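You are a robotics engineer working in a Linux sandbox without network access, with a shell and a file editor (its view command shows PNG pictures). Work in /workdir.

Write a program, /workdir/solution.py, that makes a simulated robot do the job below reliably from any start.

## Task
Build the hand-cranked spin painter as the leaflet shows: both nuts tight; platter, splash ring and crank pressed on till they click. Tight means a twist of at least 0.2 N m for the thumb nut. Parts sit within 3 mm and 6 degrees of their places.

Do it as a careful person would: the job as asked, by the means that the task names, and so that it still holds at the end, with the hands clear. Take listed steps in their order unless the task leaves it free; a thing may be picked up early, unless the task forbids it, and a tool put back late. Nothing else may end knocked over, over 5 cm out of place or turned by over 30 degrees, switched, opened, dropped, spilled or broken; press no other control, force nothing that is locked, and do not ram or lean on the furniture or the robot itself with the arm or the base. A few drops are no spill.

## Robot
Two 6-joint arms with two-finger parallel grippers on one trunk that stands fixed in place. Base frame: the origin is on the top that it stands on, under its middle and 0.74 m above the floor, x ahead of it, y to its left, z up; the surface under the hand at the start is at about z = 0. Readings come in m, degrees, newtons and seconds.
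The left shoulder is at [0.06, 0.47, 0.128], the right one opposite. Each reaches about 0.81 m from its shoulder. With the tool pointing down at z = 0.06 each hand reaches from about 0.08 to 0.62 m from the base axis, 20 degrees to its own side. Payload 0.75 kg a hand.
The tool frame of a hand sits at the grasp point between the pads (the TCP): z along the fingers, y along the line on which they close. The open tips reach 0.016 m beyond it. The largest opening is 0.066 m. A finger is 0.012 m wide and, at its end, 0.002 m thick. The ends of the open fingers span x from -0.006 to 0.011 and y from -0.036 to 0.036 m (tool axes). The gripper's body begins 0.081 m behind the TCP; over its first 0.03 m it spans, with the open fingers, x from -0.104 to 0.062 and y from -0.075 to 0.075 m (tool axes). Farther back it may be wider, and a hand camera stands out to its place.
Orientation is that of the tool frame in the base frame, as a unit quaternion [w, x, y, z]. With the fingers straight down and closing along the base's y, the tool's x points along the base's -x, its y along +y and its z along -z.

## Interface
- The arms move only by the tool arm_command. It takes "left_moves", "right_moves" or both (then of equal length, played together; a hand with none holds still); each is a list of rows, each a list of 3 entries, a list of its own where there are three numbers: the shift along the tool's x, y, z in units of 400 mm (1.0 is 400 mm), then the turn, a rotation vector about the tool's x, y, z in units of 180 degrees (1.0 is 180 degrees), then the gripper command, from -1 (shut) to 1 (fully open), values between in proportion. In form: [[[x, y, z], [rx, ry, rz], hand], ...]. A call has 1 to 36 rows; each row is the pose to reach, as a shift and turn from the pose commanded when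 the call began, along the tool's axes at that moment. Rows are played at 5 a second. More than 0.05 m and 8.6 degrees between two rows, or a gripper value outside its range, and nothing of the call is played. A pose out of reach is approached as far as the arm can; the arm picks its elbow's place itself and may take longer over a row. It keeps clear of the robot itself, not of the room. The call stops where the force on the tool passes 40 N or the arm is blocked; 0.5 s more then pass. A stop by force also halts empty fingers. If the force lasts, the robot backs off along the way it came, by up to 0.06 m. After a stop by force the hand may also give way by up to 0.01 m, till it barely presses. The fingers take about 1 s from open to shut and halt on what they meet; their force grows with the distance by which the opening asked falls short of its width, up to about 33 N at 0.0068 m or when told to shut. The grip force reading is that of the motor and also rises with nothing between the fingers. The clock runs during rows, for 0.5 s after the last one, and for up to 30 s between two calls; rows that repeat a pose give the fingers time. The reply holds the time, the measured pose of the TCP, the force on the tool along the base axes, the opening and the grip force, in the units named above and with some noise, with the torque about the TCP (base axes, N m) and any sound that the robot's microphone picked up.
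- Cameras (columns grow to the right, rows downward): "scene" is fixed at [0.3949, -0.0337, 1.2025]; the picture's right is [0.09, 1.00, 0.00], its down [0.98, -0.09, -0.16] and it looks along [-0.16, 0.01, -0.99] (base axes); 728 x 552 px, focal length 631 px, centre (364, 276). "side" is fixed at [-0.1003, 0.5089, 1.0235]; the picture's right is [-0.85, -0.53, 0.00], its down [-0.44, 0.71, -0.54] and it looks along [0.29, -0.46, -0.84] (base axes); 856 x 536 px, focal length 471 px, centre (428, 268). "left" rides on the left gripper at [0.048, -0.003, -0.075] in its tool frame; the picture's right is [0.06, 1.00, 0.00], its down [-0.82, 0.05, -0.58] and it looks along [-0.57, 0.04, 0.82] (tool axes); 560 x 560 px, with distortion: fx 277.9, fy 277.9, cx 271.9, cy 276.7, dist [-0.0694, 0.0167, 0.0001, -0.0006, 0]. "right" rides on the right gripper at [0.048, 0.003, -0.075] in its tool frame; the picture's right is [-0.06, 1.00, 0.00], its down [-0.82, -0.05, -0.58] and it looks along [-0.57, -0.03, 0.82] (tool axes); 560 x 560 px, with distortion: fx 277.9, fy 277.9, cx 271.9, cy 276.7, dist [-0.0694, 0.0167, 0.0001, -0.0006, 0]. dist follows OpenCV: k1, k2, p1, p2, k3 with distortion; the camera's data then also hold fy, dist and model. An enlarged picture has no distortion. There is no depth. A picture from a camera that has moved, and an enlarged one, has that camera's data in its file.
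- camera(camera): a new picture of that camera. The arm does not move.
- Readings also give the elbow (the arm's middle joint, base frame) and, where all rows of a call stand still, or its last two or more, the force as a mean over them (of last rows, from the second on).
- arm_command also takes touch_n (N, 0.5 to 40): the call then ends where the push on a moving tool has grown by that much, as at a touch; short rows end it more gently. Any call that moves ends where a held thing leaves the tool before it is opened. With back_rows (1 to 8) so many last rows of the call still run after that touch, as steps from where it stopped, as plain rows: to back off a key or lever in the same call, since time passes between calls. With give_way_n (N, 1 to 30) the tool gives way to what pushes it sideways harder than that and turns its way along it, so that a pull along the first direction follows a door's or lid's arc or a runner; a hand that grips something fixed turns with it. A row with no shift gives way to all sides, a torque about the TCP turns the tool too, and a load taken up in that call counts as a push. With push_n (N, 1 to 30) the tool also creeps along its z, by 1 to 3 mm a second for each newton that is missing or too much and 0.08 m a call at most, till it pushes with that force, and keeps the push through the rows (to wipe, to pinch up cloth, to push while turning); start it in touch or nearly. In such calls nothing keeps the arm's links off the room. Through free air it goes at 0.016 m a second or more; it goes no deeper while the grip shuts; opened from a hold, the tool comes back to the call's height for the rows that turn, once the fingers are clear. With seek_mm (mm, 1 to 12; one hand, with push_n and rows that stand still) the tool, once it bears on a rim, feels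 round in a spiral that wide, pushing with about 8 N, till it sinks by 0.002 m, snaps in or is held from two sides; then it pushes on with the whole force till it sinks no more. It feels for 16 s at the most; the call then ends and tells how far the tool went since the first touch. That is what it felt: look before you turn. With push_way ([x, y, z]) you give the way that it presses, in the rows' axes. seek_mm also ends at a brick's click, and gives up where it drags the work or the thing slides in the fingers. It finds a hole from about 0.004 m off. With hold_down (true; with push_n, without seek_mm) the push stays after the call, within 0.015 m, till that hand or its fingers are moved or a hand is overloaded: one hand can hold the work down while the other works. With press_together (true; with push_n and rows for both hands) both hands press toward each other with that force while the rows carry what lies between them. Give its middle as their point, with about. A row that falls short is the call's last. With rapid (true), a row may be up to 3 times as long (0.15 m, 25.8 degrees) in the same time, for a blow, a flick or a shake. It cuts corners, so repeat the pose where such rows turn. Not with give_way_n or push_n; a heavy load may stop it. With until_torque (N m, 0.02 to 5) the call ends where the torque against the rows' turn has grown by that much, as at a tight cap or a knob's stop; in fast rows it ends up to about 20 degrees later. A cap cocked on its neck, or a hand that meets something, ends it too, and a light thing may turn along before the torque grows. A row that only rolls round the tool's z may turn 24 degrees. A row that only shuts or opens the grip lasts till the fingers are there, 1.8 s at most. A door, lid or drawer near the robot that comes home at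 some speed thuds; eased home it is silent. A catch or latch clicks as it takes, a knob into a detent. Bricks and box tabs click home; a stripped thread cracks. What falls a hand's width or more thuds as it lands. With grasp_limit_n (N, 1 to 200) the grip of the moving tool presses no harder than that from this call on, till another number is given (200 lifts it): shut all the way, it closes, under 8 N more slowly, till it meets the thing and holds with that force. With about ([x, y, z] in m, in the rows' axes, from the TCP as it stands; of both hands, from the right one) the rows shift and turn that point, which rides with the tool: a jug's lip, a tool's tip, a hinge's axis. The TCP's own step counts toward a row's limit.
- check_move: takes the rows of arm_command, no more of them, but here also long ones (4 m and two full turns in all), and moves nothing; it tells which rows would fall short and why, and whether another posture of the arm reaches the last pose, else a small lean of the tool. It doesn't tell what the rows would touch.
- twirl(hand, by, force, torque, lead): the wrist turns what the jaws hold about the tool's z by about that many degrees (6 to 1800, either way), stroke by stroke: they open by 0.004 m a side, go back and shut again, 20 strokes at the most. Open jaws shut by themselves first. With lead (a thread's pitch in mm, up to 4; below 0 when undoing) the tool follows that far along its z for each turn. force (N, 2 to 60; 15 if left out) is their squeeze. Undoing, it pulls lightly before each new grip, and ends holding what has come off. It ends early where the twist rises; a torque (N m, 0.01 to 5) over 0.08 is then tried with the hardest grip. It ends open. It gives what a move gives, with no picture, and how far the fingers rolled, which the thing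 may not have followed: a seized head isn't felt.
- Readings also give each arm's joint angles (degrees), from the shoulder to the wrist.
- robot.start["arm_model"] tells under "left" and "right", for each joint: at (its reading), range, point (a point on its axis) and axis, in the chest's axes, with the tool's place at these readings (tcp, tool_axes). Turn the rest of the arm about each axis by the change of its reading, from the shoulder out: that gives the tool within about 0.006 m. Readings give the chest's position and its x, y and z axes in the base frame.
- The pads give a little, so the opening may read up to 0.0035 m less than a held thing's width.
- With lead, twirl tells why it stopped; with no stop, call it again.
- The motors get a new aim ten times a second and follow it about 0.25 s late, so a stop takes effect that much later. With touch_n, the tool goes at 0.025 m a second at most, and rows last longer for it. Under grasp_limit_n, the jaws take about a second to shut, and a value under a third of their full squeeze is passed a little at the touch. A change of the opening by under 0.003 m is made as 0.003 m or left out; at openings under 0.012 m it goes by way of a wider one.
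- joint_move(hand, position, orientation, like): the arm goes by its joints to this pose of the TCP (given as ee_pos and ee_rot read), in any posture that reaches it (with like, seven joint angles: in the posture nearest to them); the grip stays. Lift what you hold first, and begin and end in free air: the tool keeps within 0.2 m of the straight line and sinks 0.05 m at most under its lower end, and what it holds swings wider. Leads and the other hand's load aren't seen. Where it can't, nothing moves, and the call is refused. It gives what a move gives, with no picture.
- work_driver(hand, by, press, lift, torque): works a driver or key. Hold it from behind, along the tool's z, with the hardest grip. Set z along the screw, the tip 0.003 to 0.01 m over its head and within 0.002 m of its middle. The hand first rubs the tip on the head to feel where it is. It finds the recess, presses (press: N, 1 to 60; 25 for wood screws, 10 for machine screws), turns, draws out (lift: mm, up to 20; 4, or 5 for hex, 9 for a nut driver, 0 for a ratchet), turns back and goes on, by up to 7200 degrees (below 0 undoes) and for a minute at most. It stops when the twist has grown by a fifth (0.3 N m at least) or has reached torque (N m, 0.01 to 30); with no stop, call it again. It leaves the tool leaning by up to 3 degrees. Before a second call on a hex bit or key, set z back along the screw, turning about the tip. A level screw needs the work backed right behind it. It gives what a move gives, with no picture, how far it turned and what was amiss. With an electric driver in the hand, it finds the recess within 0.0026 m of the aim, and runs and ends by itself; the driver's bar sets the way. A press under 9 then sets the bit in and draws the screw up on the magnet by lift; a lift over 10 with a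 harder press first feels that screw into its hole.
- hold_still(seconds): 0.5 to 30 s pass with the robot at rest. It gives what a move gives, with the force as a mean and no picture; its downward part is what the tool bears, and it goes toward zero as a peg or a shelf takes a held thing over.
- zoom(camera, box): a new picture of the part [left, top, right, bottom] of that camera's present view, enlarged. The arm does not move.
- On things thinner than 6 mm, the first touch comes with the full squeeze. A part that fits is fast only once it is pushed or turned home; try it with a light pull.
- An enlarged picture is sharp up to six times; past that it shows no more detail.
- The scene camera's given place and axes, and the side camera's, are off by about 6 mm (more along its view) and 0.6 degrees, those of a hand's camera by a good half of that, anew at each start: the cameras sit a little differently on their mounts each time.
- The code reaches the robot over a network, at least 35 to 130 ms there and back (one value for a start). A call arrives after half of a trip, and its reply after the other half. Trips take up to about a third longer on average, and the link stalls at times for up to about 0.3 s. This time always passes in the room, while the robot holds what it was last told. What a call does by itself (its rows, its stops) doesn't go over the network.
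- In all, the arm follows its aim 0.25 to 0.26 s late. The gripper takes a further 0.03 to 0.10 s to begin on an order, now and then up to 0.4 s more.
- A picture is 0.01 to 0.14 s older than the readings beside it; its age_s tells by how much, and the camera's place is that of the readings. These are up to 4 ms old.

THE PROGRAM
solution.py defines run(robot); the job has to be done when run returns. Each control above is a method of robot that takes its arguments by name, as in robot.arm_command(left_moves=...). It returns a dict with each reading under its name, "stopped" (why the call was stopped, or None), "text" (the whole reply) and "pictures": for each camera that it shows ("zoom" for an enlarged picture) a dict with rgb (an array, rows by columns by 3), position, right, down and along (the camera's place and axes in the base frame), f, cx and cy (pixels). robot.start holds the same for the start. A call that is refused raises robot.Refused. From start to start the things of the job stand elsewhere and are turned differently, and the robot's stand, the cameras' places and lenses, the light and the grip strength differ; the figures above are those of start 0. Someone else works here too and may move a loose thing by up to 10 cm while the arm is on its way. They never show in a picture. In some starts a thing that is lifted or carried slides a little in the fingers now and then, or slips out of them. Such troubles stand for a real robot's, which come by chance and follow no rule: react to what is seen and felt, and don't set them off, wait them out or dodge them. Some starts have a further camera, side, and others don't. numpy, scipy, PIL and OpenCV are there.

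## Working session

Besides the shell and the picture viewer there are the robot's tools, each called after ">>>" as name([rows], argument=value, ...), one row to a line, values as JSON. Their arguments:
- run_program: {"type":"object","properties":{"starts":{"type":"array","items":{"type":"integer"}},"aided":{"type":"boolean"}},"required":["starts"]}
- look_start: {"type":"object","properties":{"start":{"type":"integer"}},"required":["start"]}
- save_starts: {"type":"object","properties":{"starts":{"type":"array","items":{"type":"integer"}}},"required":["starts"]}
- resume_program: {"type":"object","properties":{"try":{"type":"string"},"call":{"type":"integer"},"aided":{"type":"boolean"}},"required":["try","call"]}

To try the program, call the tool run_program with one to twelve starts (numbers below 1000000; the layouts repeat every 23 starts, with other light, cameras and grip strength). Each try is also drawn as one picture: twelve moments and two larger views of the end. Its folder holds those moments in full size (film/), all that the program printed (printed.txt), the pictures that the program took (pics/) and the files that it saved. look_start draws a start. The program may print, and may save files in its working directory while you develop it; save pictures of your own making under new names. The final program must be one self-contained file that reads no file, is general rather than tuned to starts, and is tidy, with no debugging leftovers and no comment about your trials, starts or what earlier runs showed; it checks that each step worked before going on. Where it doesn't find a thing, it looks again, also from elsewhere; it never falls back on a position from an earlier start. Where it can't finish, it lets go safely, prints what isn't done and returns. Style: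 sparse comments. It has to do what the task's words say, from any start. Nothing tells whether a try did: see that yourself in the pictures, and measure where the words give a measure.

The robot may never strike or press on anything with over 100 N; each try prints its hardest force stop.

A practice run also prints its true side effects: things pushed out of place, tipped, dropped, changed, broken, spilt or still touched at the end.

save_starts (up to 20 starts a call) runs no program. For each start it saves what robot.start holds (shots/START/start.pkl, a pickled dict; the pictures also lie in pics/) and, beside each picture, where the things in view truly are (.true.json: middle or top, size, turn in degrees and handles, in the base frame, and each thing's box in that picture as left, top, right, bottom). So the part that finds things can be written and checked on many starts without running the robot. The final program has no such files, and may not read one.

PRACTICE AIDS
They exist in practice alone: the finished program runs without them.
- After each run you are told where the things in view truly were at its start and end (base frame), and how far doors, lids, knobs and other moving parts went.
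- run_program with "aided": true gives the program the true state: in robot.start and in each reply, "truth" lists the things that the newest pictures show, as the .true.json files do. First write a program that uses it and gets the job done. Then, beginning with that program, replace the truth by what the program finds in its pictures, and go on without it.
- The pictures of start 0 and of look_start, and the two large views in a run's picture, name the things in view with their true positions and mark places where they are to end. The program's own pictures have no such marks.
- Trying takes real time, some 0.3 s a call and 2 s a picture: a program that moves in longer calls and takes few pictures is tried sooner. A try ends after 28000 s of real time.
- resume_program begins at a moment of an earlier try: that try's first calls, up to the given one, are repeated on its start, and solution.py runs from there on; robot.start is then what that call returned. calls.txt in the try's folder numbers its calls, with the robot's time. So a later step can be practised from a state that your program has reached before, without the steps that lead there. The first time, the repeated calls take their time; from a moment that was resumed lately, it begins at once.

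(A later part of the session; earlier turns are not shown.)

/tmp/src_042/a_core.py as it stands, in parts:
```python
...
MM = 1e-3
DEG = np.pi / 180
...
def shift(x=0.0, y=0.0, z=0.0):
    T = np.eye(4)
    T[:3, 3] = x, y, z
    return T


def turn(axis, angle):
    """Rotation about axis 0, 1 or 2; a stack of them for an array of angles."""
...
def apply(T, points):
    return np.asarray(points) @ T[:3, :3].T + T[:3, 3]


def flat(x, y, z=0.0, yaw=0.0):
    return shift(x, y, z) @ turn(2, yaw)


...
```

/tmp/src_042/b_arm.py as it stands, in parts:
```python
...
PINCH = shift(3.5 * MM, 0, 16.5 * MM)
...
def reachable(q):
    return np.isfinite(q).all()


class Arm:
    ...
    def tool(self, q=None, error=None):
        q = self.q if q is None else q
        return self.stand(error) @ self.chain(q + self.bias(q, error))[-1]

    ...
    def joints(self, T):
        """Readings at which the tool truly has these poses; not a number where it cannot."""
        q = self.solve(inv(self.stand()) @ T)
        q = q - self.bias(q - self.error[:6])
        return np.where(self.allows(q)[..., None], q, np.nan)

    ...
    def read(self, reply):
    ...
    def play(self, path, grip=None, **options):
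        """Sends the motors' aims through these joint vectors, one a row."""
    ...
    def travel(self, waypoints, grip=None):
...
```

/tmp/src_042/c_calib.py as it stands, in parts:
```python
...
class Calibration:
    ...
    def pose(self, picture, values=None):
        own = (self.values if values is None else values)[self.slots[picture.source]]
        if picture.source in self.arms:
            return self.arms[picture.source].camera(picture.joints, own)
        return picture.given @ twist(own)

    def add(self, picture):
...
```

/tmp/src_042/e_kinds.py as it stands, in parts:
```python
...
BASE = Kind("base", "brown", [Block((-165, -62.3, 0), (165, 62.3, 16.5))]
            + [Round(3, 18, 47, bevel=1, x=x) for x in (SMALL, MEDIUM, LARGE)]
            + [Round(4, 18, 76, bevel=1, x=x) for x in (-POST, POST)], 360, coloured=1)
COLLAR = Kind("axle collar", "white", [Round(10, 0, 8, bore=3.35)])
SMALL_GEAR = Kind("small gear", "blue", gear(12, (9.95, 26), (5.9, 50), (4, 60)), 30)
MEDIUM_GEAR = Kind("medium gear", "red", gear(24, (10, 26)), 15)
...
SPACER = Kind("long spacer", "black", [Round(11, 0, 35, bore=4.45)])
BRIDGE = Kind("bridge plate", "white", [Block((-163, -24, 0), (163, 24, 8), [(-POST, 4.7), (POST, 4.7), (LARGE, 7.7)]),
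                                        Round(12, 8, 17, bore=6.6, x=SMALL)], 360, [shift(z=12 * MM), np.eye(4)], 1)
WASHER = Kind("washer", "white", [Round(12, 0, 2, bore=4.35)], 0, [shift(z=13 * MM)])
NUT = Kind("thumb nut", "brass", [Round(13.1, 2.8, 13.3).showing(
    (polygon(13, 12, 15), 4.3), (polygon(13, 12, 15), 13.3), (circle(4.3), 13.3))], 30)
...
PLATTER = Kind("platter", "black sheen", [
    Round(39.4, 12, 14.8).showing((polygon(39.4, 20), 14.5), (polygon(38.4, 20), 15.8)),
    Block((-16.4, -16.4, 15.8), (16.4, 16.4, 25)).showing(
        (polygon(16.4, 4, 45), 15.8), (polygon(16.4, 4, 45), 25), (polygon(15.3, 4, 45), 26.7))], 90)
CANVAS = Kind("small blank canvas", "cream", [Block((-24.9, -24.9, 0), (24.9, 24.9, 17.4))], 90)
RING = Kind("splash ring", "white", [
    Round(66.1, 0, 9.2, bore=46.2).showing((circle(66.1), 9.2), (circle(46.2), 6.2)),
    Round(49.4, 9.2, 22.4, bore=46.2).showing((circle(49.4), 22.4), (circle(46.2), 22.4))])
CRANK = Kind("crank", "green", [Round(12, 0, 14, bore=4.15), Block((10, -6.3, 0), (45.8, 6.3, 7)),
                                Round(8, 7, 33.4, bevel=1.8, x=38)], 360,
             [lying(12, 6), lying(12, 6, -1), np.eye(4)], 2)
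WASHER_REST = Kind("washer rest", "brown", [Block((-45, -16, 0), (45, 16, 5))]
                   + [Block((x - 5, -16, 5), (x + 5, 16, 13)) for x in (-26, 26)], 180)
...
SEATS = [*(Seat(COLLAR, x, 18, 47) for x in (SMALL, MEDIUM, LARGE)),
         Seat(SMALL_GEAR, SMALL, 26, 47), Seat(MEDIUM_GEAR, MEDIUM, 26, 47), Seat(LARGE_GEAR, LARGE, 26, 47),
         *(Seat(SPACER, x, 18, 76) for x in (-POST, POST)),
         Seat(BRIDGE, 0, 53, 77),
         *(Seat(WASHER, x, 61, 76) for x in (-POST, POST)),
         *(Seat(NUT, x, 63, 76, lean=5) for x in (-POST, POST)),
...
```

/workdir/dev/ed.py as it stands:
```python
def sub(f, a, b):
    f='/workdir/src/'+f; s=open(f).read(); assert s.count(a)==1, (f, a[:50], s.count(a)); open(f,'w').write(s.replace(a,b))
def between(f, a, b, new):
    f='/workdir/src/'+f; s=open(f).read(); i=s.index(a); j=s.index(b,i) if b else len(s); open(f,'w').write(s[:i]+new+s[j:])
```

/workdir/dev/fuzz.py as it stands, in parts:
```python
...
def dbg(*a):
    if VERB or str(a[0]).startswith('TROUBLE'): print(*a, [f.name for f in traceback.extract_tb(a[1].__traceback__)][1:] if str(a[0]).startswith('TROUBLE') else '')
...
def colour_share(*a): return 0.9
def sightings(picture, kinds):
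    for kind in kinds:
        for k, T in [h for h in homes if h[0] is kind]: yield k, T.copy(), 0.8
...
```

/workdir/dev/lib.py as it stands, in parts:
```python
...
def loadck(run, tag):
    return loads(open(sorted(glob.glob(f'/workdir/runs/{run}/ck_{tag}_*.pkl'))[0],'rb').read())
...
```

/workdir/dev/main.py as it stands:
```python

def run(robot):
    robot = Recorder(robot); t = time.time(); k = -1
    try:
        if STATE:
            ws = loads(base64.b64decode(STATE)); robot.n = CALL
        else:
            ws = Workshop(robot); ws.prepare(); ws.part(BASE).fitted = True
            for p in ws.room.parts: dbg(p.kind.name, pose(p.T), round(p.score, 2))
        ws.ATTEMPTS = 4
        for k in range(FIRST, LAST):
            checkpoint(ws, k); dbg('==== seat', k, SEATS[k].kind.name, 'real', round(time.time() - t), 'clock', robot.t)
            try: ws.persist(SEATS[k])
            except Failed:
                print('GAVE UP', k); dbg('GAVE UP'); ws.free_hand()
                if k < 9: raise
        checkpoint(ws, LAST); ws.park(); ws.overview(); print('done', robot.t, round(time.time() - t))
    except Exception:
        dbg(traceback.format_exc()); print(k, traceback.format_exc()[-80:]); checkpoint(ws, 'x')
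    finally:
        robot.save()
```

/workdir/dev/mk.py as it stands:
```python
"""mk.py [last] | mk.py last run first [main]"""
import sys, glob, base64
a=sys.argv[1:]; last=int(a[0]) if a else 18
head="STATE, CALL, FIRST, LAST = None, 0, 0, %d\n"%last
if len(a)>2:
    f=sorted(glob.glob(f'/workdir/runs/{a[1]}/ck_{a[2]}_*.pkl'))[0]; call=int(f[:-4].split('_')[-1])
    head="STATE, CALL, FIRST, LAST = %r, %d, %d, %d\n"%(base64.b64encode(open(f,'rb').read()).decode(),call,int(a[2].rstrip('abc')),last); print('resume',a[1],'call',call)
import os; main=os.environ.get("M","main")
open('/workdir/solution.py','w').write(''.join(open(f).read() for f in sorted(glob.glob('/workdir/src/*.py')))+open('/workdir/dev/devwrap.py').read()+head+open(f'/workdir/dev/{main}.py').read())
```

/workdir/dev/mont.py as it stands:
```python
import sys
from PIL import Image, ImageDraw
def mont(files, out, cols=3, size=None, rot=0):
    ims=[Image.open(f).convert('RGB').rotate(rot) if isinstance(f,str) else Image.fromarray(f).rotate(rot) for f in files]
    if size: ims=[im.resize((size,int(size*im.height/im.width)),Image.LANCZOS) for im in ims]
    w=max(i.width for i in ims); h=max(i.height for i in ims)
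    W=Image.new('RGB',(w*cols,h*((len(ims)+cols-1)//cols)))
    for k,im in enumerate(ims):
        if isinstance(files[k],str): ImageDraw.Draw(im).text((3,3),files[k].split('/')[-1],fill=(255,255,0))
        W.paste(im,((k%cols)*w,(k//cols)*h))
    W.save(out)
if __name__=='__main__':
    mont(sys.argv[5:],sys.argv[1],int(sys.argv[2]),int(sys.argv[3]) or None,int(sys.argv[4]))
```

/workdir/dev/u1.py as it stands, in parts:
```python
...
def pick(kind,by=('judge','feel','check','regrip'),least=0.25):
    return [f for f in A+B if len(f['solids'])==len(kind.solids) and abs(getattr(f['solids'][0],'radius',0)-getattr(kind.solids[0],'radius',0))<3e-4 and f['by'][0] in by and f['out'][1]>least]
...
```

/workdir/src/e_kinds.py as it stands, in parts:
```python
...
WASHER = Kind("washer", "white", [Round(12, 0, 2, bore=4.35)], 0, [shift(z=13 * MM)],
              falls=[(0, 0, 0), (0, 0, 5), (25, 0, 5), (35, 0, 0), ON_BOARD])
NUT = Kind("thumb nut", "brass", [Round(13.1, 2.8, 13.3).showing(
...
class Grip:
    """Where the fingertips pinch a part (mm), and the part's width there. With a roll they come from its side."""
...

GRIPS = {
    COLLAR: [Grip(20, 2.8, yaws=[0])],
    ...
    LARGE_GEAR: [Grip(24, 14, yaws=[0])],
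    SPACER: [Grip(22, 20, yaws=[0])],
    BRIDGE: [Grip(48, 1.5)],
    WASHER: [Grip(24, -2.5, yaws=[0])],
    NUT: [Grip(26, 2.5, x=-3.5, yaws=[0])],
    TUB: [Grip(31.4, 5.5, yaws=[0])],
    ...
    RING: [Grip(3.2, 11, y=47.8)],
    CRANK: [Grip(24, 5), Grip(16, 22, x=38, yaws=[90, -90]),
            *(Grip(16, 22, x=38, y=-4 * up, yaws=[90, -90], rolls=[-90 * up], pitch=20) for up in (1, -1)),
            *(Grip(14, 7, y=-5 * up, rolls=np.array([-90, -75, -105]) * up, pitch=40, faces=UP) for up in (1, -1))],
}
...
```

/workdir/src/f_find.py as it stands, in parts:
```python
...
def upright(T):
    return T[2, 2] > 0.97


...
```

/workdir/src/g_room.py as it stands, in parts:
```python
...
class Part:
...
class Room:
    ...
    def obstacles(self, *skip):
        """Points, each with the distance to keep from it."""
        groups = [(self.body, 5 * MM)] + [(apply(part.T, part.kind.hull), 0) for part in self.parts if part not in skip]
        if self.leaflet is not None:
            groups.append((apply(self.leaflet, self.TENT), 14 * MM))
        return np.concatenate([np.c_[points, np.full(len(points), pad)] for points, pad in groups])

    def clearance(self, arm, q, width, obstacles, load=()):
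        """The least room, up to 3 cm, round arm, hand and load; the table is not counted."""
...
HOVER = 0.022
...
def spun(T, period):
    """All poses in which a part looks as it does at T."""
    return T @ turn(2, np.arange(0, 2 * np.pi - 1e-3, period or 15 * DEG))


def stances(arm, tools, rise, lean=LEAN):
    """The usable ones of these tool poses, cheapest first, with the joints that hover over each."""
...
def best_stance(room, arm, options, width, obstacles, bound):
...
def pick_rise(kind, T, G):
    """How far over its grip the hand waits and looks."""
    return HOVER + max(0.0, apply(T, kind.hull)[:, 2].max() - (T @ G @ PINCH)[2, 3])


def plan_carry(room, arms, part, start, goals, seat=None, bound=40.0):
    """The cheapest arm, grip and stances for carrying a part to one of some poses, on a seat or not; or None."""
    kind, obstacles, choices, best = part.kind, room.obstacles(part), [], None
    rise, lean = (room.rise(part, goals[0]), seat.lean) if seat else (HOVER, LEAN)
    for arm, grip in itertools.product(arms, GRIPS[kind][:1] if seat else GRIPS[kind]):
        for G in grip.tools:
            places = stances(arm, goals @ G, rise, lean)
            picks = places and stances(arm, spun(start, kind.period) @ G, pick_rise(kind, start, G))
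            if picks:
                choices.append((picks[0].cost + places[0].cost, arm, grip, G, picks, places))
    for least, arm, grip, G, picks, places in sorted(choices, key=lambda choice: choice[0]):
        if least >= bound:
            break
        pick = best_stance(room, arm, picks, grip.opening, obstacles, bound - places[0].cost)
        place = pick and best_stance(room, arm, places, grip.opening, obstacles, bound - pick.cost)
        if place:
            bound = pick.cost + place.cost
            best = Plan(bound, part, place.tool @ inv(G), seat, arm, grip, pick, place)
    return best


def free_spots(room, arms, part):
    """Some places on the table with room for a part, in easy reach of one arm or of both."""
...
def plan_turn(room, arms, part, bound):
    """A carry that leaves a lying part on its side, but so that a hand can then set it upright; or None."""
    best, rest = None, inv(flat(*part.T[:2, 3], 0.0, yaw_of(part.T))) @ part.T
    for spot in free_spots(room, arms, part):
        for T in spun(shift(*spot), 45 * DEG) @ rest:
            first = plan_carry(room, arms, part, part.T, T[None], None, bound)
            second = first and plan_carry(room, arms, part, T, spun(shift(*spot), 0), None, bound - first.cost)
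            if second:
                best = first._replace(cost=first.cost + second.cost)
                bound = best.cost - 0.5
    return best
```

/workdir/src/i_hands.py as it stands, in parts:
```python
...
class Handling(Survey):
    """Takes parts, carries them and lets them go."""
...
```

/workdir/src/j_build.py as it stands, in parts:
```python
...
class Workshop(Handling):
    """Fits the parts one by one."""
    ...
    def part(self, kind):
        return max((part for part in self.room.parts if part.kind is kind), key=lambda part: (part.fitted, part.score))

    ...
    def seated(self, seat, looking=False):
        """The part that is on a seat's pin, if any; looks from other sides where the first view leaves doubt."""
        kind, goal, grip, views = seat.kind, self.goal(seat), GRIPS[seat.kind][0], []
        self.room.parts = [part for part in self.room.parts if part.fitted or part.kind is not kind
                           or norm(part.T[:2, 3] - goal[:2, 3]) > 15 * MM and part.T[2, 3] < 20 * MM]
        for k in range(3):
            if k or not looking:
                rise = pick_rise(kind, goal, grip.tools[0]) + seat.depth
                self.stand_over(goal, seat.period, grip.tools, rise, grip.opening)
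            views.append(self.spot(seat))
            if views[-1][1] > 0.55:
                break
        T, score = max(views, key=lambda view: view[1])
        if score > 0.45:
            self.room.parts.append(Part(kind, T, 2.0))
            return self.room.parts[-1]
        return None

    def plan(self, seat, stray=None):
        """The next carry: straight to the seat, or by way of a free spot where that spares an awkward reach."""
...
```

```bash
cd /workdir/dev; cat > /tmp/p2.py <<'E'
from ed import *
sub('j_build.py','part.T[2, 3] < 20 * MM]','part.T[2, 3] < 30 * MM]')
E
PYTHONPATH=. python /tmp/p2.py
cat > inject.py <<'E'

_DROPS = {COLLAR: [(30, 70, 0)], SMALL_GEAR: [(40, 55, 0)], SPACER: [(35, 55, 0), (25, 0, 0)], WASHER: [(25, 0, 0), (25, 0, 35)], PLATTER: [(25, 10, 0)],
          NUT: [(30, 25, 0)], BRIDGE: [(25, 0, 0)], MEDIUM_GEAR: [(30, 15, 0)], CRANK: [(30, 0, 0)], RING: [(25, 0, 0)], CANVAS: [(30, 15, 0)]}
_lift = Handling.lift
_seen = set()
def _droplift(self, height):
    if sys._getframe(1).f_code.co_name == 'take' and _DROPS.get(self.held.kind) and _SEAT[0] not in _seen and self.held.T[2, 3] < 0.015:
        _seen.add(_SEAT[0]); h, tilt, side = _DROPS[self.held.kind].pop(0); arm = self.active
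        _lift(self, h * MM); at = arm.tool() @ PINCH
        for sign in (1, -1):
            T = at @ shift(y=sign * side * MM) @ turn(1, sign * tilt * DEG) @ inv(PINCH); q = arm.joints(T)
            if reachable(q) and self.room.clearance(arm, q, arm.width, self.room.obstacles()) > 0.004:
                back = arm.q.copy(); arm.travel([q]); break
        else: back = None
        dbg('INJECT drop', self.held.kind.name, back is not None)
        arm.play([arm.aim] * 3, 1.0); _lift(self, 50 * MM)
        if back is not None: arm.travel([arm.joints(shift(z=0.05) @ arm.tool(back))])
        arm.play([arm.aim] * 3, -1.0)
        return
    _lift(self, height)
Handling.lift = _droplift
_SEAT = [None]
_persist = Workshop.persist
def _pp(self, seat): _SEAT[0] = seat; return _persist(self, seat)
Workshop.persist = _pp
E
cat inject.py main.py | sed 's/ATTEMPTS = 4/ATTEMPTS = 6/' > maindrop.py; sed -i 's/def sightings(picture, kinds):/def sightings(picture, kinds, upset=()):/' fuzz.py; cat names.py | head -30; M=maindrop python mk.py; python names.py; (timeout 500 python fuzz.py 042_start2 0 3 0.02 2>&1 | tail -40)
```

```text
"""crude undefined-name check"""
import ast,builtins,sys
src=open(sys.argv[1] if len(sys.argv)>1 else '/workdir/solution.py').read(); t=ast.parse(src)
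defined=set(dir(builtins)); attrs=set()
for n in ast.walk(t):
    if isinstance(n,(ast.FunctionDef,ast.ClassDef)): defined.add(n.name); attrs.add(n.name)
    elif isinstance(n,ast.Name) and isinstance(n.ctx,ast.Store): defined.add(n.id); attrs.add(n.id)
    elif isinstance(n,ast.arg): defined.add(n.arg)
    elif isinstance(n,ast.alias): defined.add((n.asname or n.name).split('.')[0])
    elif isinstance(n,ast.ExceptHandler) and n.name: defined.add(n.name)
    elif isinstance(n,ast.Attribute) and isinstance(n.ctx,ast.Store): attrs.add(n.attr)
used={n.id for n in ast.walk(t) if isinstance(n,ast.Name) and isinstance(n.ctx,ast.Load)}|{n.attr for n in ast.walk(t) if isinstance(n,ast.Attribute) and isinstance(n.ctx,ast.Load)}
print('undefined',{n.id for n in ast.walk(t) if isinstance(n,ast.Name)}-defined)
print('attrs',{n.attr for n in ast.walk(t) if isinstance(n,ast.Attribute) and isinstance(n.value,ast.Name) and n.value.id in('self','arm','room','part','kind','seat','plan','picture','grip')}-attrs)
print('unused',{n.name for n in ast.walk(t) if isinstance(n,(ast.FunctionDef,ast.ClassDef)) and not n.name.startswith('__')}-used)
undefined set()
attrs set()
unused {'persistent_id', 'persistent_load', 'run'}
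TROUBLE the hand met something on its way down ['fit', 'bring', 'enter', 'approach']
axle collar: the hand met something on its way down
seat 0 49 2
TROUBLE the axle collar has left the fingers ['fit', 'bring', 'enter', 'feel']
axle collar: the axle collar has left the fingers
seat 1 46 3
seat 2 51 4
TROUBLE the hand met something on its way down ['fit', 'bring', 'enter', 'approach']
small gear: the hand met something on its way down
TROUBLE the hand met something on its way down ['regroup', 'free_hand', 'set_down', 'approach']
small gear: the hand met something on its way down
TROUBLE the small gear has left the fingers ['regroup', 'free_hand', 'set_down', 'carry', 'feel']
small gear: the small gear has left the fingers
seat 3 52 5
seat 4 37 6
seat 5 50 6
seat 6 68 8
seat 7 46 8
seat 8 47 9
seat 9 42 10
seat 10 34 11
TROUBLE the thumb nut is not all the way down ['fit']
thumb nut: the thumb nut is not all the way down
TROUBLE the hand met something on its way down ['fit', 'screw', 'regrip', 'approach']
thumb nut: the hand met something on its way down
seat 11 157 14
TROUBLE the thumb nut is not seen on its post ['fit', 'screw', 'regrip']
thumb nut: the thumb nut is not seen on its post
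seat 12 156 19
seat 13 36 20
TROUBLE the hand met something on its way down ['fit', 'bring', 'take', 'take', 'approach']
platter: the hand met something on its way down
seat 14 66 23
TROUBLE the hand met something on its way down ['fit', 'bring', 'enter', 'approach']
small blank canvas: the hand met something on its way down
seat 15 53 25
seat 16 46 26
TROUBLE the crank is not on its seat ['fit']
crank: the crank is not on its seat
seat 17 152 37
```

```bash
cd /workdir/dev; cat > z2.py <<'E'
exec(open('/workdir/dev/lib.py').read())
def dbg(*a): pass
run=sys.argv[1]; rng=np.random.default_rng(1)
for k in map(int,sys.argv[2:]):
  seat=SEATS[k]; kind=seat.kind
  for fi,fall in enumerate(kind.falls):
    outs=[]; t=time.time()
    for n in range(6):
        ws=loadck(run,str(k)); ws.search=lambda *a:None; room=ws.room
        loose=[p for p in room.parts if p.kind is kind and not p.fitted]; part=max(loose,key=lambda p:p.score)
        room.parts=[p for p in room.parts if p is part or p not in loose]
        xy=part.T[:2,3]+rng.normal(size=2)*0.005
        probe=Part(kind,fall)
        if probe.support is BASE: xy=apply(ws.part(BASE).T,[rng.uniform(-0.12,0.12),rng.choice([-1,1])*0.045,0])[:2]
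        elif kind is WASHER:
            rest=max([p for p in room.parts if p.kind is WASHER_REST],key=lambda p:p.score)
            xy=apply(rest.T,[0,0 if probe.support else 0.035,0])[:2]
        part.T=flat(*xy,0,rng.uniform(0,6.283))@fall; res=[]
        for _ in range(4):
            room.tried=[]
            try: p=ws.plan(seat)
            except Failed as e: res.append('FAIL'); break
            res.append('%.0f+%.0f'%(p.pick.cost,p.place.cost))
            if p.seat: break
            p.part.T=p.goal
        outs.append('>'.join(res))
    print(kind.name,fi,outs,'%.0fs'%(time.time()-t),flush=True)
E
timeout 550 python z2.py 042_start2 0 3 6 9 11 14
```

```text
axle collar 0 ['6+17', '13+7', 'FAIL', 'FAIL', '13+7', '14+7'] 3s
axle collar 1 ['0+0', '0+0', '1+0', '0+0', '0+0', '0+0'] 0s
small gear 0 ['FAIL', 'FAIL', 'FAIL', 'FAIL', '18+12', 'FAIL'] 7s
small gear 1 ['0+0', '0+0', '0+0', '0+1', '0+0', '0+0'] 0s
long spacer 0 ['14+7', '4+16', '11+7', '4+16', '4+16', 'FAIL'] 3s
long spacer 1 ['0+0', '0+0', '0+0', '0+0', '0+0', '2+0'] 0s
long spacer 2 ['FAIL', '12+7', 'FAIL', 'FAIL', '8+11', '10+11'] 11s
washer 0 ['FAIL', 'FAIL', '4+0>0+3', 'FAIL', '4+0>0+3', 'FAIL'] 44s
washer 1 ['FAIL', 'FAIL', 'FAIL', 'FAIL', 'FAIL', 'FAIL'] 45s
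washer 2 ['FAIL', 'FAIL', '3+7', 'FAIL', 'FAIL', '5+0>1+3'] 101s
washer 3 ['4+9', '3+7', '3+7', 'FAIL', '4+9', 'FAIL'] 20s
washer 4 ['1+3', '1+3', 'FAIL', 'FAIL', '1+3', '1+3'] 28s
thumb nut 0 ['8+12>0+1', 'FAIL', 'FAIL', '6+4>8+12>0+1', '8+12>0+1', 'FAIL'] 17s
thumb nut 1 ['FAIL', '3+1', '4+2>0+1', '3+1', '2+1', '1+0>0+1'] 11s
platter 0 ['FAIL', '4+4>0+0', '1+0', '1+0', '1+0', '1+0'] 4s
platter 1 ['FAIL', '3+4>0+0', '2+0', '2+0', '2+2>0+0', 'FAIL'] 5s
platter 2 ['2+0', 'FAIL', 'FAIL', 'FAIL', '2+0', '1+0'] 8s
platter 3 ['FAIL', 'FAIL', 'FAIL', 'FAIL', 'FAIL', 'FAIL'] 3s
```

```bash
cd /workdir/dev; cat > /tmp/p2.py <<'E'
from ed import *
sub('e_kinds.py','(0, 0, 0), (0, 0, 5), (25, 0, 5)','(0, 0, 0), (25, 0, 5)')
between('e_kinds.py','GRIPS = {','    MEDIUM_GEAR: [','''def sideways(width, z, x=0.0, up=1):
    """A grip across a round part that lies on its side."""
    return Grip(width, z, x=x, y=-4 * up, yaws=[90, -90], rolls=[-90 * up], pitch=20)


GRIPS = {
    COLLAR: [Grip(20, 2.8, yaws=[0]), sideways(20, 4)],
    SMALL_GEAR: [Grip(19.9, 15, yaws=[0, 15]), Grip(11.8, 37, yaws=[0]), sideways(19.9, 20)],
''')
sub('e_kinds.py','SPACER: [Grip(22, 20, yaws=[0])],','SPACER: [Grip(22, 20, yaws=[0]), sideways(22, 17.5)],')
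sub('e_kinds.py','NUT: [Grip(26, 2.5, x=-3.5, yaws=[0])],','NUT: [Grip(26, 2.5, x=-3.5, yaws=[0]), sideways(26, 8)],')
sub('e_kinds.py','''Grip(16, 22, x=38, yaws=[90, -90]),
            *(Grip(16, 22, x=38, y=-4 * up, yaws=[90, -90], rolls=[-90 * up], pitch=20) for up in (1, -1)),
''','''Grip(16, 22, x=38, yaws=[90, -90]), sideways(16, 22, 38), sideways(16, 22, 38, -1),
''')
sub('g_room.py','''    for arm, grip in itertools.product(arms, GRIPS[kind][:1] if seat else GRIPS[kind]):''','''    for arm, grip in itertools.product(arms, GRIPS[kind][:1] if seat or upright(start) else GRIPS[kind]):''')
E
PYTHONPATH=. python /tmp/p2.py; ls ../runs/041_start4 ../runs/040_start3| grep ck_ | tr '\n' ' '; (timeout 550 python z2.py 041_start4 0 3 6 14 > /tmp/a.txt &  timeout 550 python z2.py 042_start5 0 3 6 9 11; wait; cat /tmp/a.txt)
```

```text
ck_0_159.pkl ck_1_199.pkl ck_2_254.pkl ck_3_292.pkl ck_4_330.pkl ck_5_392.pkl ck_6_431.pkl ck_7_512.pkl ck_8_563.pkl ck_x_658.pkl ck_0_69.pkl ck_10_948.pkl ck_11_1001.pkl ck_12_1127.pkl ck_13_1320.pkl ck_14_1356.pkl ck_15_1429.pkl ck_16_1487.pkl ck_17_1539.pkl ck_18_1588.pkl ck_1_108.pkl ck_2_169.pkl ck_3_367.pkl ck_4_419.pkl ck_5_519.pkl ck_6_569.pkl ck_7_782.pkl ck_8_853.pkl ck_9_905.pkl axle collar 0 ['FAIL', '4+18', '15+7', '6+18', '14+7', '4+18'] 3s
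axle collar 1 ['0+0', '0+0', '0+0', '0+0', '0+0', '0+0'] 0s
small gear 0 ['17+12', 'FAIL', '17+12', '17+12', 'FAIL', 'FAIL'] 6s
small gear 1 ['0+0', '0+0', '0+0', '0+0', '0+0', '0+0'] 0s
long spacer 0 ['6+17', '5+17', '5+17', '5+17', '13+7', '7+17'] 2s
long spacer 1 ['0+0', '0+0', '1+1', '1+1', '0+0', '1+1'] 0s
long spacer 2 ['FAIL', '12+7', 'FAIL', 'FAIL', '8+11', '6+17'] 11s
washer 0 ['3+7', '2+7', '3+7', '2+7', '2+7', '2+7'] 3s
washer 1 ['FAIL', '4+10', 'FAIL', 'FAIL', 'FAIL', 'FAIL'] 67s
washer 2 ['3+5', '3+5', '3+4', '1+5', '3+5', '4+4'] 1s
washer 3 ['5+4', '1+3', '2+3', 'FAIL', '1+3', '1+3'] 9s
thumb nut 0 ['6+4>8+12>0+2', 'FAIL', '4+4>8+12>0+2', '8+12>0+2', 'FAIL', 'FAIL'] 27s
thumb nut 1 ['1+2', '2+0>0+2', '4+2>0+2', '3+0>0+2', 'FAIL', '2+2'] 10s
axle collar 0 ['12+7', '6+17', '13+8', '13+8', 'FAIL', '6+17'] 8s
axle collar 1 ['0+0', '0+0', '1+0', '0+0', '0+0', '0+0'] 0s
small gear 0 ['FAIL', 'FAIL', 'FAIL', '16+12', 'FAIL', 'FAIL'] 14s
small gear 1 ['0+0', '0+0', '0+0', '0+1', '0+0', '0+0'] 0s
long spacer 0 ['FAIL', 'FAIL', 'FAIL', 'FAIL', '4+16', '13+7'] 21s
long spacer 1 ['0+0', '0+0', '0+0', '0+0', '0+0', '2+0'] 0s
long spacer 2 ['FAIL', '12+7', 'FAIL', 'FAIL', '8+11', '10+11'] 13s
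platter 0 ['1+0', '1+0', '1+0', '1+0', '1+0', '1+0'] 0s
platter 1 ['1+0', '1+0', '1+0', '1+0', '1+0', '1+0'] 0s
platter 2 ['1+0', '1+0', '1+0', '1+0', '1+0', '1+0'] 0s
platter 3 ['1+0', '1+0', '1+0', '1+0', '1+0', '1+0'] 0s
```

```bash
cd /workdir/dev; cat > /tmp/p2.py <<'E'
from ed import *
sub('g_room.py','if seat or upright(start) else','if seat else')
sub('g_room.py','part.T, T[None], None, bound)','part.T, spun(T, part.kind.period), None, bound)')
E
PYTHONPATH=. python /tmp/p2.py; (timeout 550 python z2.py 041_start4 0 3 6 > /tmp/a.txt &  timeout 550 python z2.py 042_start5 3 6; wait; cat /tmp/a.txt)
```

```text
small gear 0 ['FAIL', '18+12', 'FAIL', 'FAIL', '17+12', '17+12'] 34s
small gear 1 ['0+0', '0+0', '0+0', '0+0', '0+0', '0+0'] 0s
long spacer 0 ['13+7', '13+7', '13+7', '13+7', '13+7', '13+7'] 1s
long spacer 1 ['0+0', '0+0', '2+1', '0+1', '0+0', '1+1'] 0s
long spacer 2 ['11+12', '11+7', '5+2>7+11', '14+7', '8+17', '12+7'] 9s
axle collar 0 ['12+7', '6+17', '13+8', '13+8', 'FAIL', '6+17'] 23s
axle collar 1 ['0+0', '0+0', '1+0', '0+0', '0+0', '0+0'] 0s
small gear 0 ['FAIL', 'FAIL', 'FAIL', '16+12', 'FAIL', 'FAIL'] 52s
small gear 1 ['0+0', '0+0', '0+0', '0+1', '0+0', '0+0'] 0s
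long spacer 0 ['1+0>4+16', '1+0>13+7', '1+0>13+7', '1+0>13+7', '4+16', '13+7'] 32s
long spacer 1 ['0+0', '0+0', '0+0', '0+0', '0+0', '2+0'] 0s
long spacer 2 ['FAIL', '12+7', 'FAIL', 'FAIL', '8+11', '10+11'] 44s
```

```bash
cd /workdir/dev; cat > z3.py <<'E'
exec(open('/workdir/dev/lib.py').read())
ws=loadck('042_start5','3'); room=ws.room; arms=list(ws.arms.values()); kind=SMALL_GEAR
part=[p for p in room.parts if p.kind is kind][0]; print(pose(part.T))
spot=free_spots(room,arms,part)[0]; print(spot)
for yaw in range(0,360,45):
    T=flat(*spot,0,yaw*DEG)@kind.falls[0]; out=[]
    for gi,g in enumerate(GRIPS[kind]):
        for ti,G in enumerate(g.tools):
            pk=stances(arms[0],spun(T,kind.period)@G,pick_rise(kind,T,G)); pk=pk and best_stance(room,arms[0],pk,g.opening,room.obstacles(part),80)
            pl=stances(arms[0],spun(shift(*spot),0)@G,HOVER); pl=pl and best_stance(room,arms[0],pl,g.opening,room.obstacles(part),80)
            if pk: out.append('%d.%d:%.0f/%s'%(gi,ti,pk.cost,'%.0f'%pl.cost if pl else '-'))
    print(yaw,out)
E
python z3.py
```

```text
[225.4 -384.4 0.0 | 0.6 tilt 0.0]
[0.17 0.1 ]
0 ['2.0:0/-', '2.1:1/-', '2.2:2/-', '2.3:6/-', '2.6:4/-', '2.7:1/-', '2.8:0/-', '2.9:0/-']
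45 ['2.0:0/-', '2.1:0/-', '2.2:1/-', '2.3:3/-', '2.4:7/-', '2.5:6/-', '2.6:3/-', '2.7:1/-', '2.8:1/-', '2.9:1/-']
90 ['2.0:0/-', '2.1:0/-', '2.2:1/-', '2.3:5/-', '2.6:5/-', '2.7:3/-', '2.8:2/-', '2.9:3/-']
135 ['0.0:10/-', '0.1:17/-', '0.13:11/-', '1.0:10/-', '2.0:0/-', '2.1:0/-', '2.2:1/-', '2.3:3/-', '2.4:6/-', '2.5:6/-', '2.6:3/-', '2.7:2/-', '2.8:2/-', '2.9:2/-']
180 ['0.13:12/-', '2.0:0/-', '2.1:0/-', '2.2:1/-', '2.3:3/-', '2.4:6/-', '2.5:6/-', '2.6:3/-', '2.7:1/-', '2.8:0/-', '2.9:1/-']
225 ['2.0:1/-', '2.1:1/-', '2.2:2/-', '2.3:4/-', '2.4:8/-', '2.8:0/-', '2.9:0/-']
270 ['2.0:3/-', '2.1:3/-', '2.5:5/-', '2.6:3/-', '2.7:1/-', '2.8:0/-', '2.9:0/-']
315 ['2.0:2/-', '2.1:2/-', '2.2:3/-', '2.3:5/-', '2.4:8/-', '2.6:3/-', '2.7:1/-', '2.8:0/-', '2.9:0/-']
```

```bash
cd /workdir/dev; cat > /tmp/p2.py <<'E'
from ed import *
sub('e_kinds.py',', Grip(11.8, 37, yaws=[0]), sideways(19.9, 20)]',']')
E
PYTHONPATH=. python /tmp/p2.py; sed -i 's/SMALL_GEAR: \[(40, 55, 0)\]/SMALL_GEAR: [(35, 15, 0)]/; s/COLLAR: \[(30, 70, 0)\]/COLLAR: [(40, 30, 0)]/' inject.py; cat inject.py main.py | sed 's/ATTEMPTS = 4/ATTEMPTS = 6/' > maindrop.py; M=maindrop python mk.py; python names.py; df -h /workdir | tail -1
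```

```text
undefined set()
attrs set()
unused {'persistent_load', 'run', 'persistent_id'}
/dev/vda        252G  3.3G   78G   5% /
```

>>> run_program(starts=[7,8], aided=true)

```text
start 7: the program ran to its end; ended at 1904 s after 1678 calls; force stops 0; side effects: none; picture: runs/043_start7/film.png
truly, at the start (base frame, m): spinner base middle [0.263, -0.184, 0.038], turned -85.0 degrees; axle collar middle [0.232, -0.571, 0.004], turned 21.0 degrees; axle collar middle [0.277, -0.449, 0.004], turned 79.0 degrees; axle collar middle [0.333, -0.544, 0.004], turned -92.0 degrees; large gear middle [0.435, -0.447, 0.026], turned 144.0 degrees; medium gear middle [0.573, -0.44, 0.013], turned -52.0 degrees; small gear middle [0.326, -0.615, 0.03], turned -58.0 degrees; bridge plate middle [0.421, -0.174, 0.02], turned -92.0 degrees; long spacer middle [0.22, -0.489, 0.018], turned 67.0 degrees; washer middle [0.487, -0.266, 0.014], turned -91.0 degrees; long spacer middle [0.154, -0.264, 0.018], turned 117.0 degrees; washer middle [0.486, -0.318, 0.014], turned -91.0 degrees; splash tub middle [0.223, 0.09, 0.028], turned 176.0 degrees; small blank canvas middle [0.155, 0.341, 0.009], turned 76.0 degrees; thumb nut middle [0.481, -0.145, 0.007], turned 90.0 degrees; thumb nut middle [0.483, -0.196, 0.007], turned -16.0 degrees
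truly, at the end (base frame, m): spinner base middle [0.256, -0.199, 0.038], turned -82.0 degrees; axle collar middle [0.248, -0.141, 0.022], turned 1.0 degrees; axle collar middle [0.254, -0.185, 0.022], turned 134.0 degrees; axle collar middle [0.265, -0.265, 0.022], turned 7.0 degrees; large gear middle [0.266, -0.265, 0.052], turned 171.0 degrees; medium gear middle [0.254, -0.185, 0.039], turned 44.0 degrees; small gear middle [0.247, -0.141, 0.056], turned 102.0 degrees; bridge plate middle [0.256, -0.199, 0.061], turned -82.0 degrees; long spacer middle [0.277, -0.343, 0.036], turned 153.0 degrees; washer middle [0.235, -0.056, 0.062], turned -148.0 degrees; long spacer middle [0.235, -0.055, 0.035], turned 122.0 degrees; washer middle [0.277, -0.342, 0.062], turned -85.0 degrees; splash tub middle [0.247, -0.141, 0.089], turned 124.0 degrees; small blank canvas middle [0.178, 0.238, 0.009], turned 76.0 degrees; thumb nut middle [0.392, -0.287, 0.009], turned -135.0 degrees; thumb nut middle [0.235, -0.055, 0.069], turned -119.0 degrees
axle collar: the axle collar has left the fingers
small gear: the small gear has left the fingers
small gear: no hand can bring the small gear
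small gear: no hand can bring the small gear
small gear: no hand can bring the small gear
small gear: no hand can bring the small gear
medium gear: the medium gear has left the fingers
long spacer: the long spacer has left the fingers
long spacer: the long spacer has left the fingers
bridge plate: the bridge plate has left the fingers
washer: the washer has left the fingers
washer: the washer has left the fingers
thumb nut: the thumb nut has left the fingers
thumb nut: the hand met something on its way down
thumb nut: the hand met something on its way down
thumb nut: the hand met something on its way down
thumb nut: the thumb nut was not where it had been seen
thumb nut: the thumb nut was not where it had been seen
thumb nut: the thumb nut was not where it had been seen
GAVE UP 12
platter: the platter has left the fingers
small blank canvas: the small blank canvas has left the fingers
small blank canvas: the arm did not get where it was sent
small blank canvas: the arm did not get where it was sent
small blank canvas: the arm did not get where it was sent
small blank canvas: the arm did not get where it was sent
small blank canvas: the arm did not get where it was sent
GAVE UP 15
splash ring: the arm did not get where it was sent
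splash ring: the arm did not get where it was sent
splash ring: the arm did not get where it was sent
splash ring: the arm did not get where it was sent
splash ring: the arm did not get where it was sent
splash ring: the arm did not get where it was sent
GAVE UP 16
crank: the arm did not get where it was sent
crank: the arm did not get where it was sent
crank: the arm did not get where it was sent
crank: the arm did not get where it was sent
crank: the arm did not get where it was sent
crank: the arm did not get where it was sent
GAVE UP 17
17 et where it was sent")
<run_path>.Failed: the arm did not get where it was sent

start 8: the program ran to its end; ended at 416 s after 416 calls; force stops 0; side effects: none; picture: runs/043_start8/film.png
truly, at the start (base frame, m): spinner base middle [0.301, -0.001, 0.038], turned -88.0 degrees; axle collar middle [0.182, -0.285, 0.004], turned -173.0 degrees; axle collar middle [0.199, -0.126, 0.004], turned 129.0 degrees; axle collar middle [0.199, -0.064, 0.004], turned 72.0 degrees; large gear middle [0.443, -0.272, 0.026], turned -89.0 degrees; medium gear middle [0.367, -0.404, 0.013], turned 62.0 degrees; small gear middle [0.451, -0.44, 0.03], turned 66.0 degrees; bridge plate middle [0.41, 0.02, 0.02], turned -90.0 degrees; long spacer middle [0.114, -0.006, 0.018], turned -1.0 degrees; washer middle [0.491, -0.079, 0.014], turned -99.0 degrees; long spacer middle [0.164, -0.375, 0.018], turned 156.0 degrees; washer middle [0.482, -0.13, 0.014], turned -99.0 degrees; splash tub middle [0.105, 0.175, 0.028], turned -170.0 degrees; small blank canvas middle [0.383, 0.418, 0.009], turned 72.0 degrees; thumb nut middle [0.481, 0.015, 0.007], turned -50.0 degrees; thumb nut middle [0.576, 0.314, 0.007],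 turned -98.0 degrees
truly, at the end (base frame, m): spinner base middle [0.3, -0.004, 0.038], turned -88.0 degrees; axle collar middle [0.299, 0.009, 0.022], turned -173.0 degrees; axle collar middle [0.297, 0.055, 0.022], turned 129.0 degrees; axle collar middle [0.301, -0.071, 0.022], turned -120.0 degrees; large gear middle [0.443, -0.272, 0.026], turned -89.0 degrees; medium gear middle [0.366, -0.404, 0.013], turned 61.0 degrees; small gear middle [0.384, -0.429, 0.017], turned 75.0 degrees; bridge plate middle [0.41, 0.02, 0.02], turned -90.0 degrees; long spacer middle [0.114, -0.006, 0.018], turned -1.0 degrees; washer middle [0.491, -0.079, 0.014], turned -99.0 degrees; long spacer middle [0.164, -0.375, 0.018], turned 156.0 degrees; washer middle [0.482, -0.13, 0.014], turned -99.0 degrees; splash tub middle [0.105, 0.175, 0.028], turned -170.0 degrees; small blank canvas middle [0.383, 0.418, 0.009], turned 72.0 degrees; thumb nut middle [0.481, 0.015, 0.007], turned -50.0 degrees; thumb nut middle [0.576, 0.314, 0.007], turned -98.0 degrees
axle collar: the axle collar has left the fingers
small gear: the small gear has left the fingers
small gear: no hand can bring the small gear
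small gear: no hand can bring the small gear
small gear: no hand can bring the small gear
small gear: no hand can bring the small gear
small gear: no hand can bring the small gear
GAVE UP 3
3 me} could not be fitted")
<run_path>.Failed: the small gear could not be fitted
```

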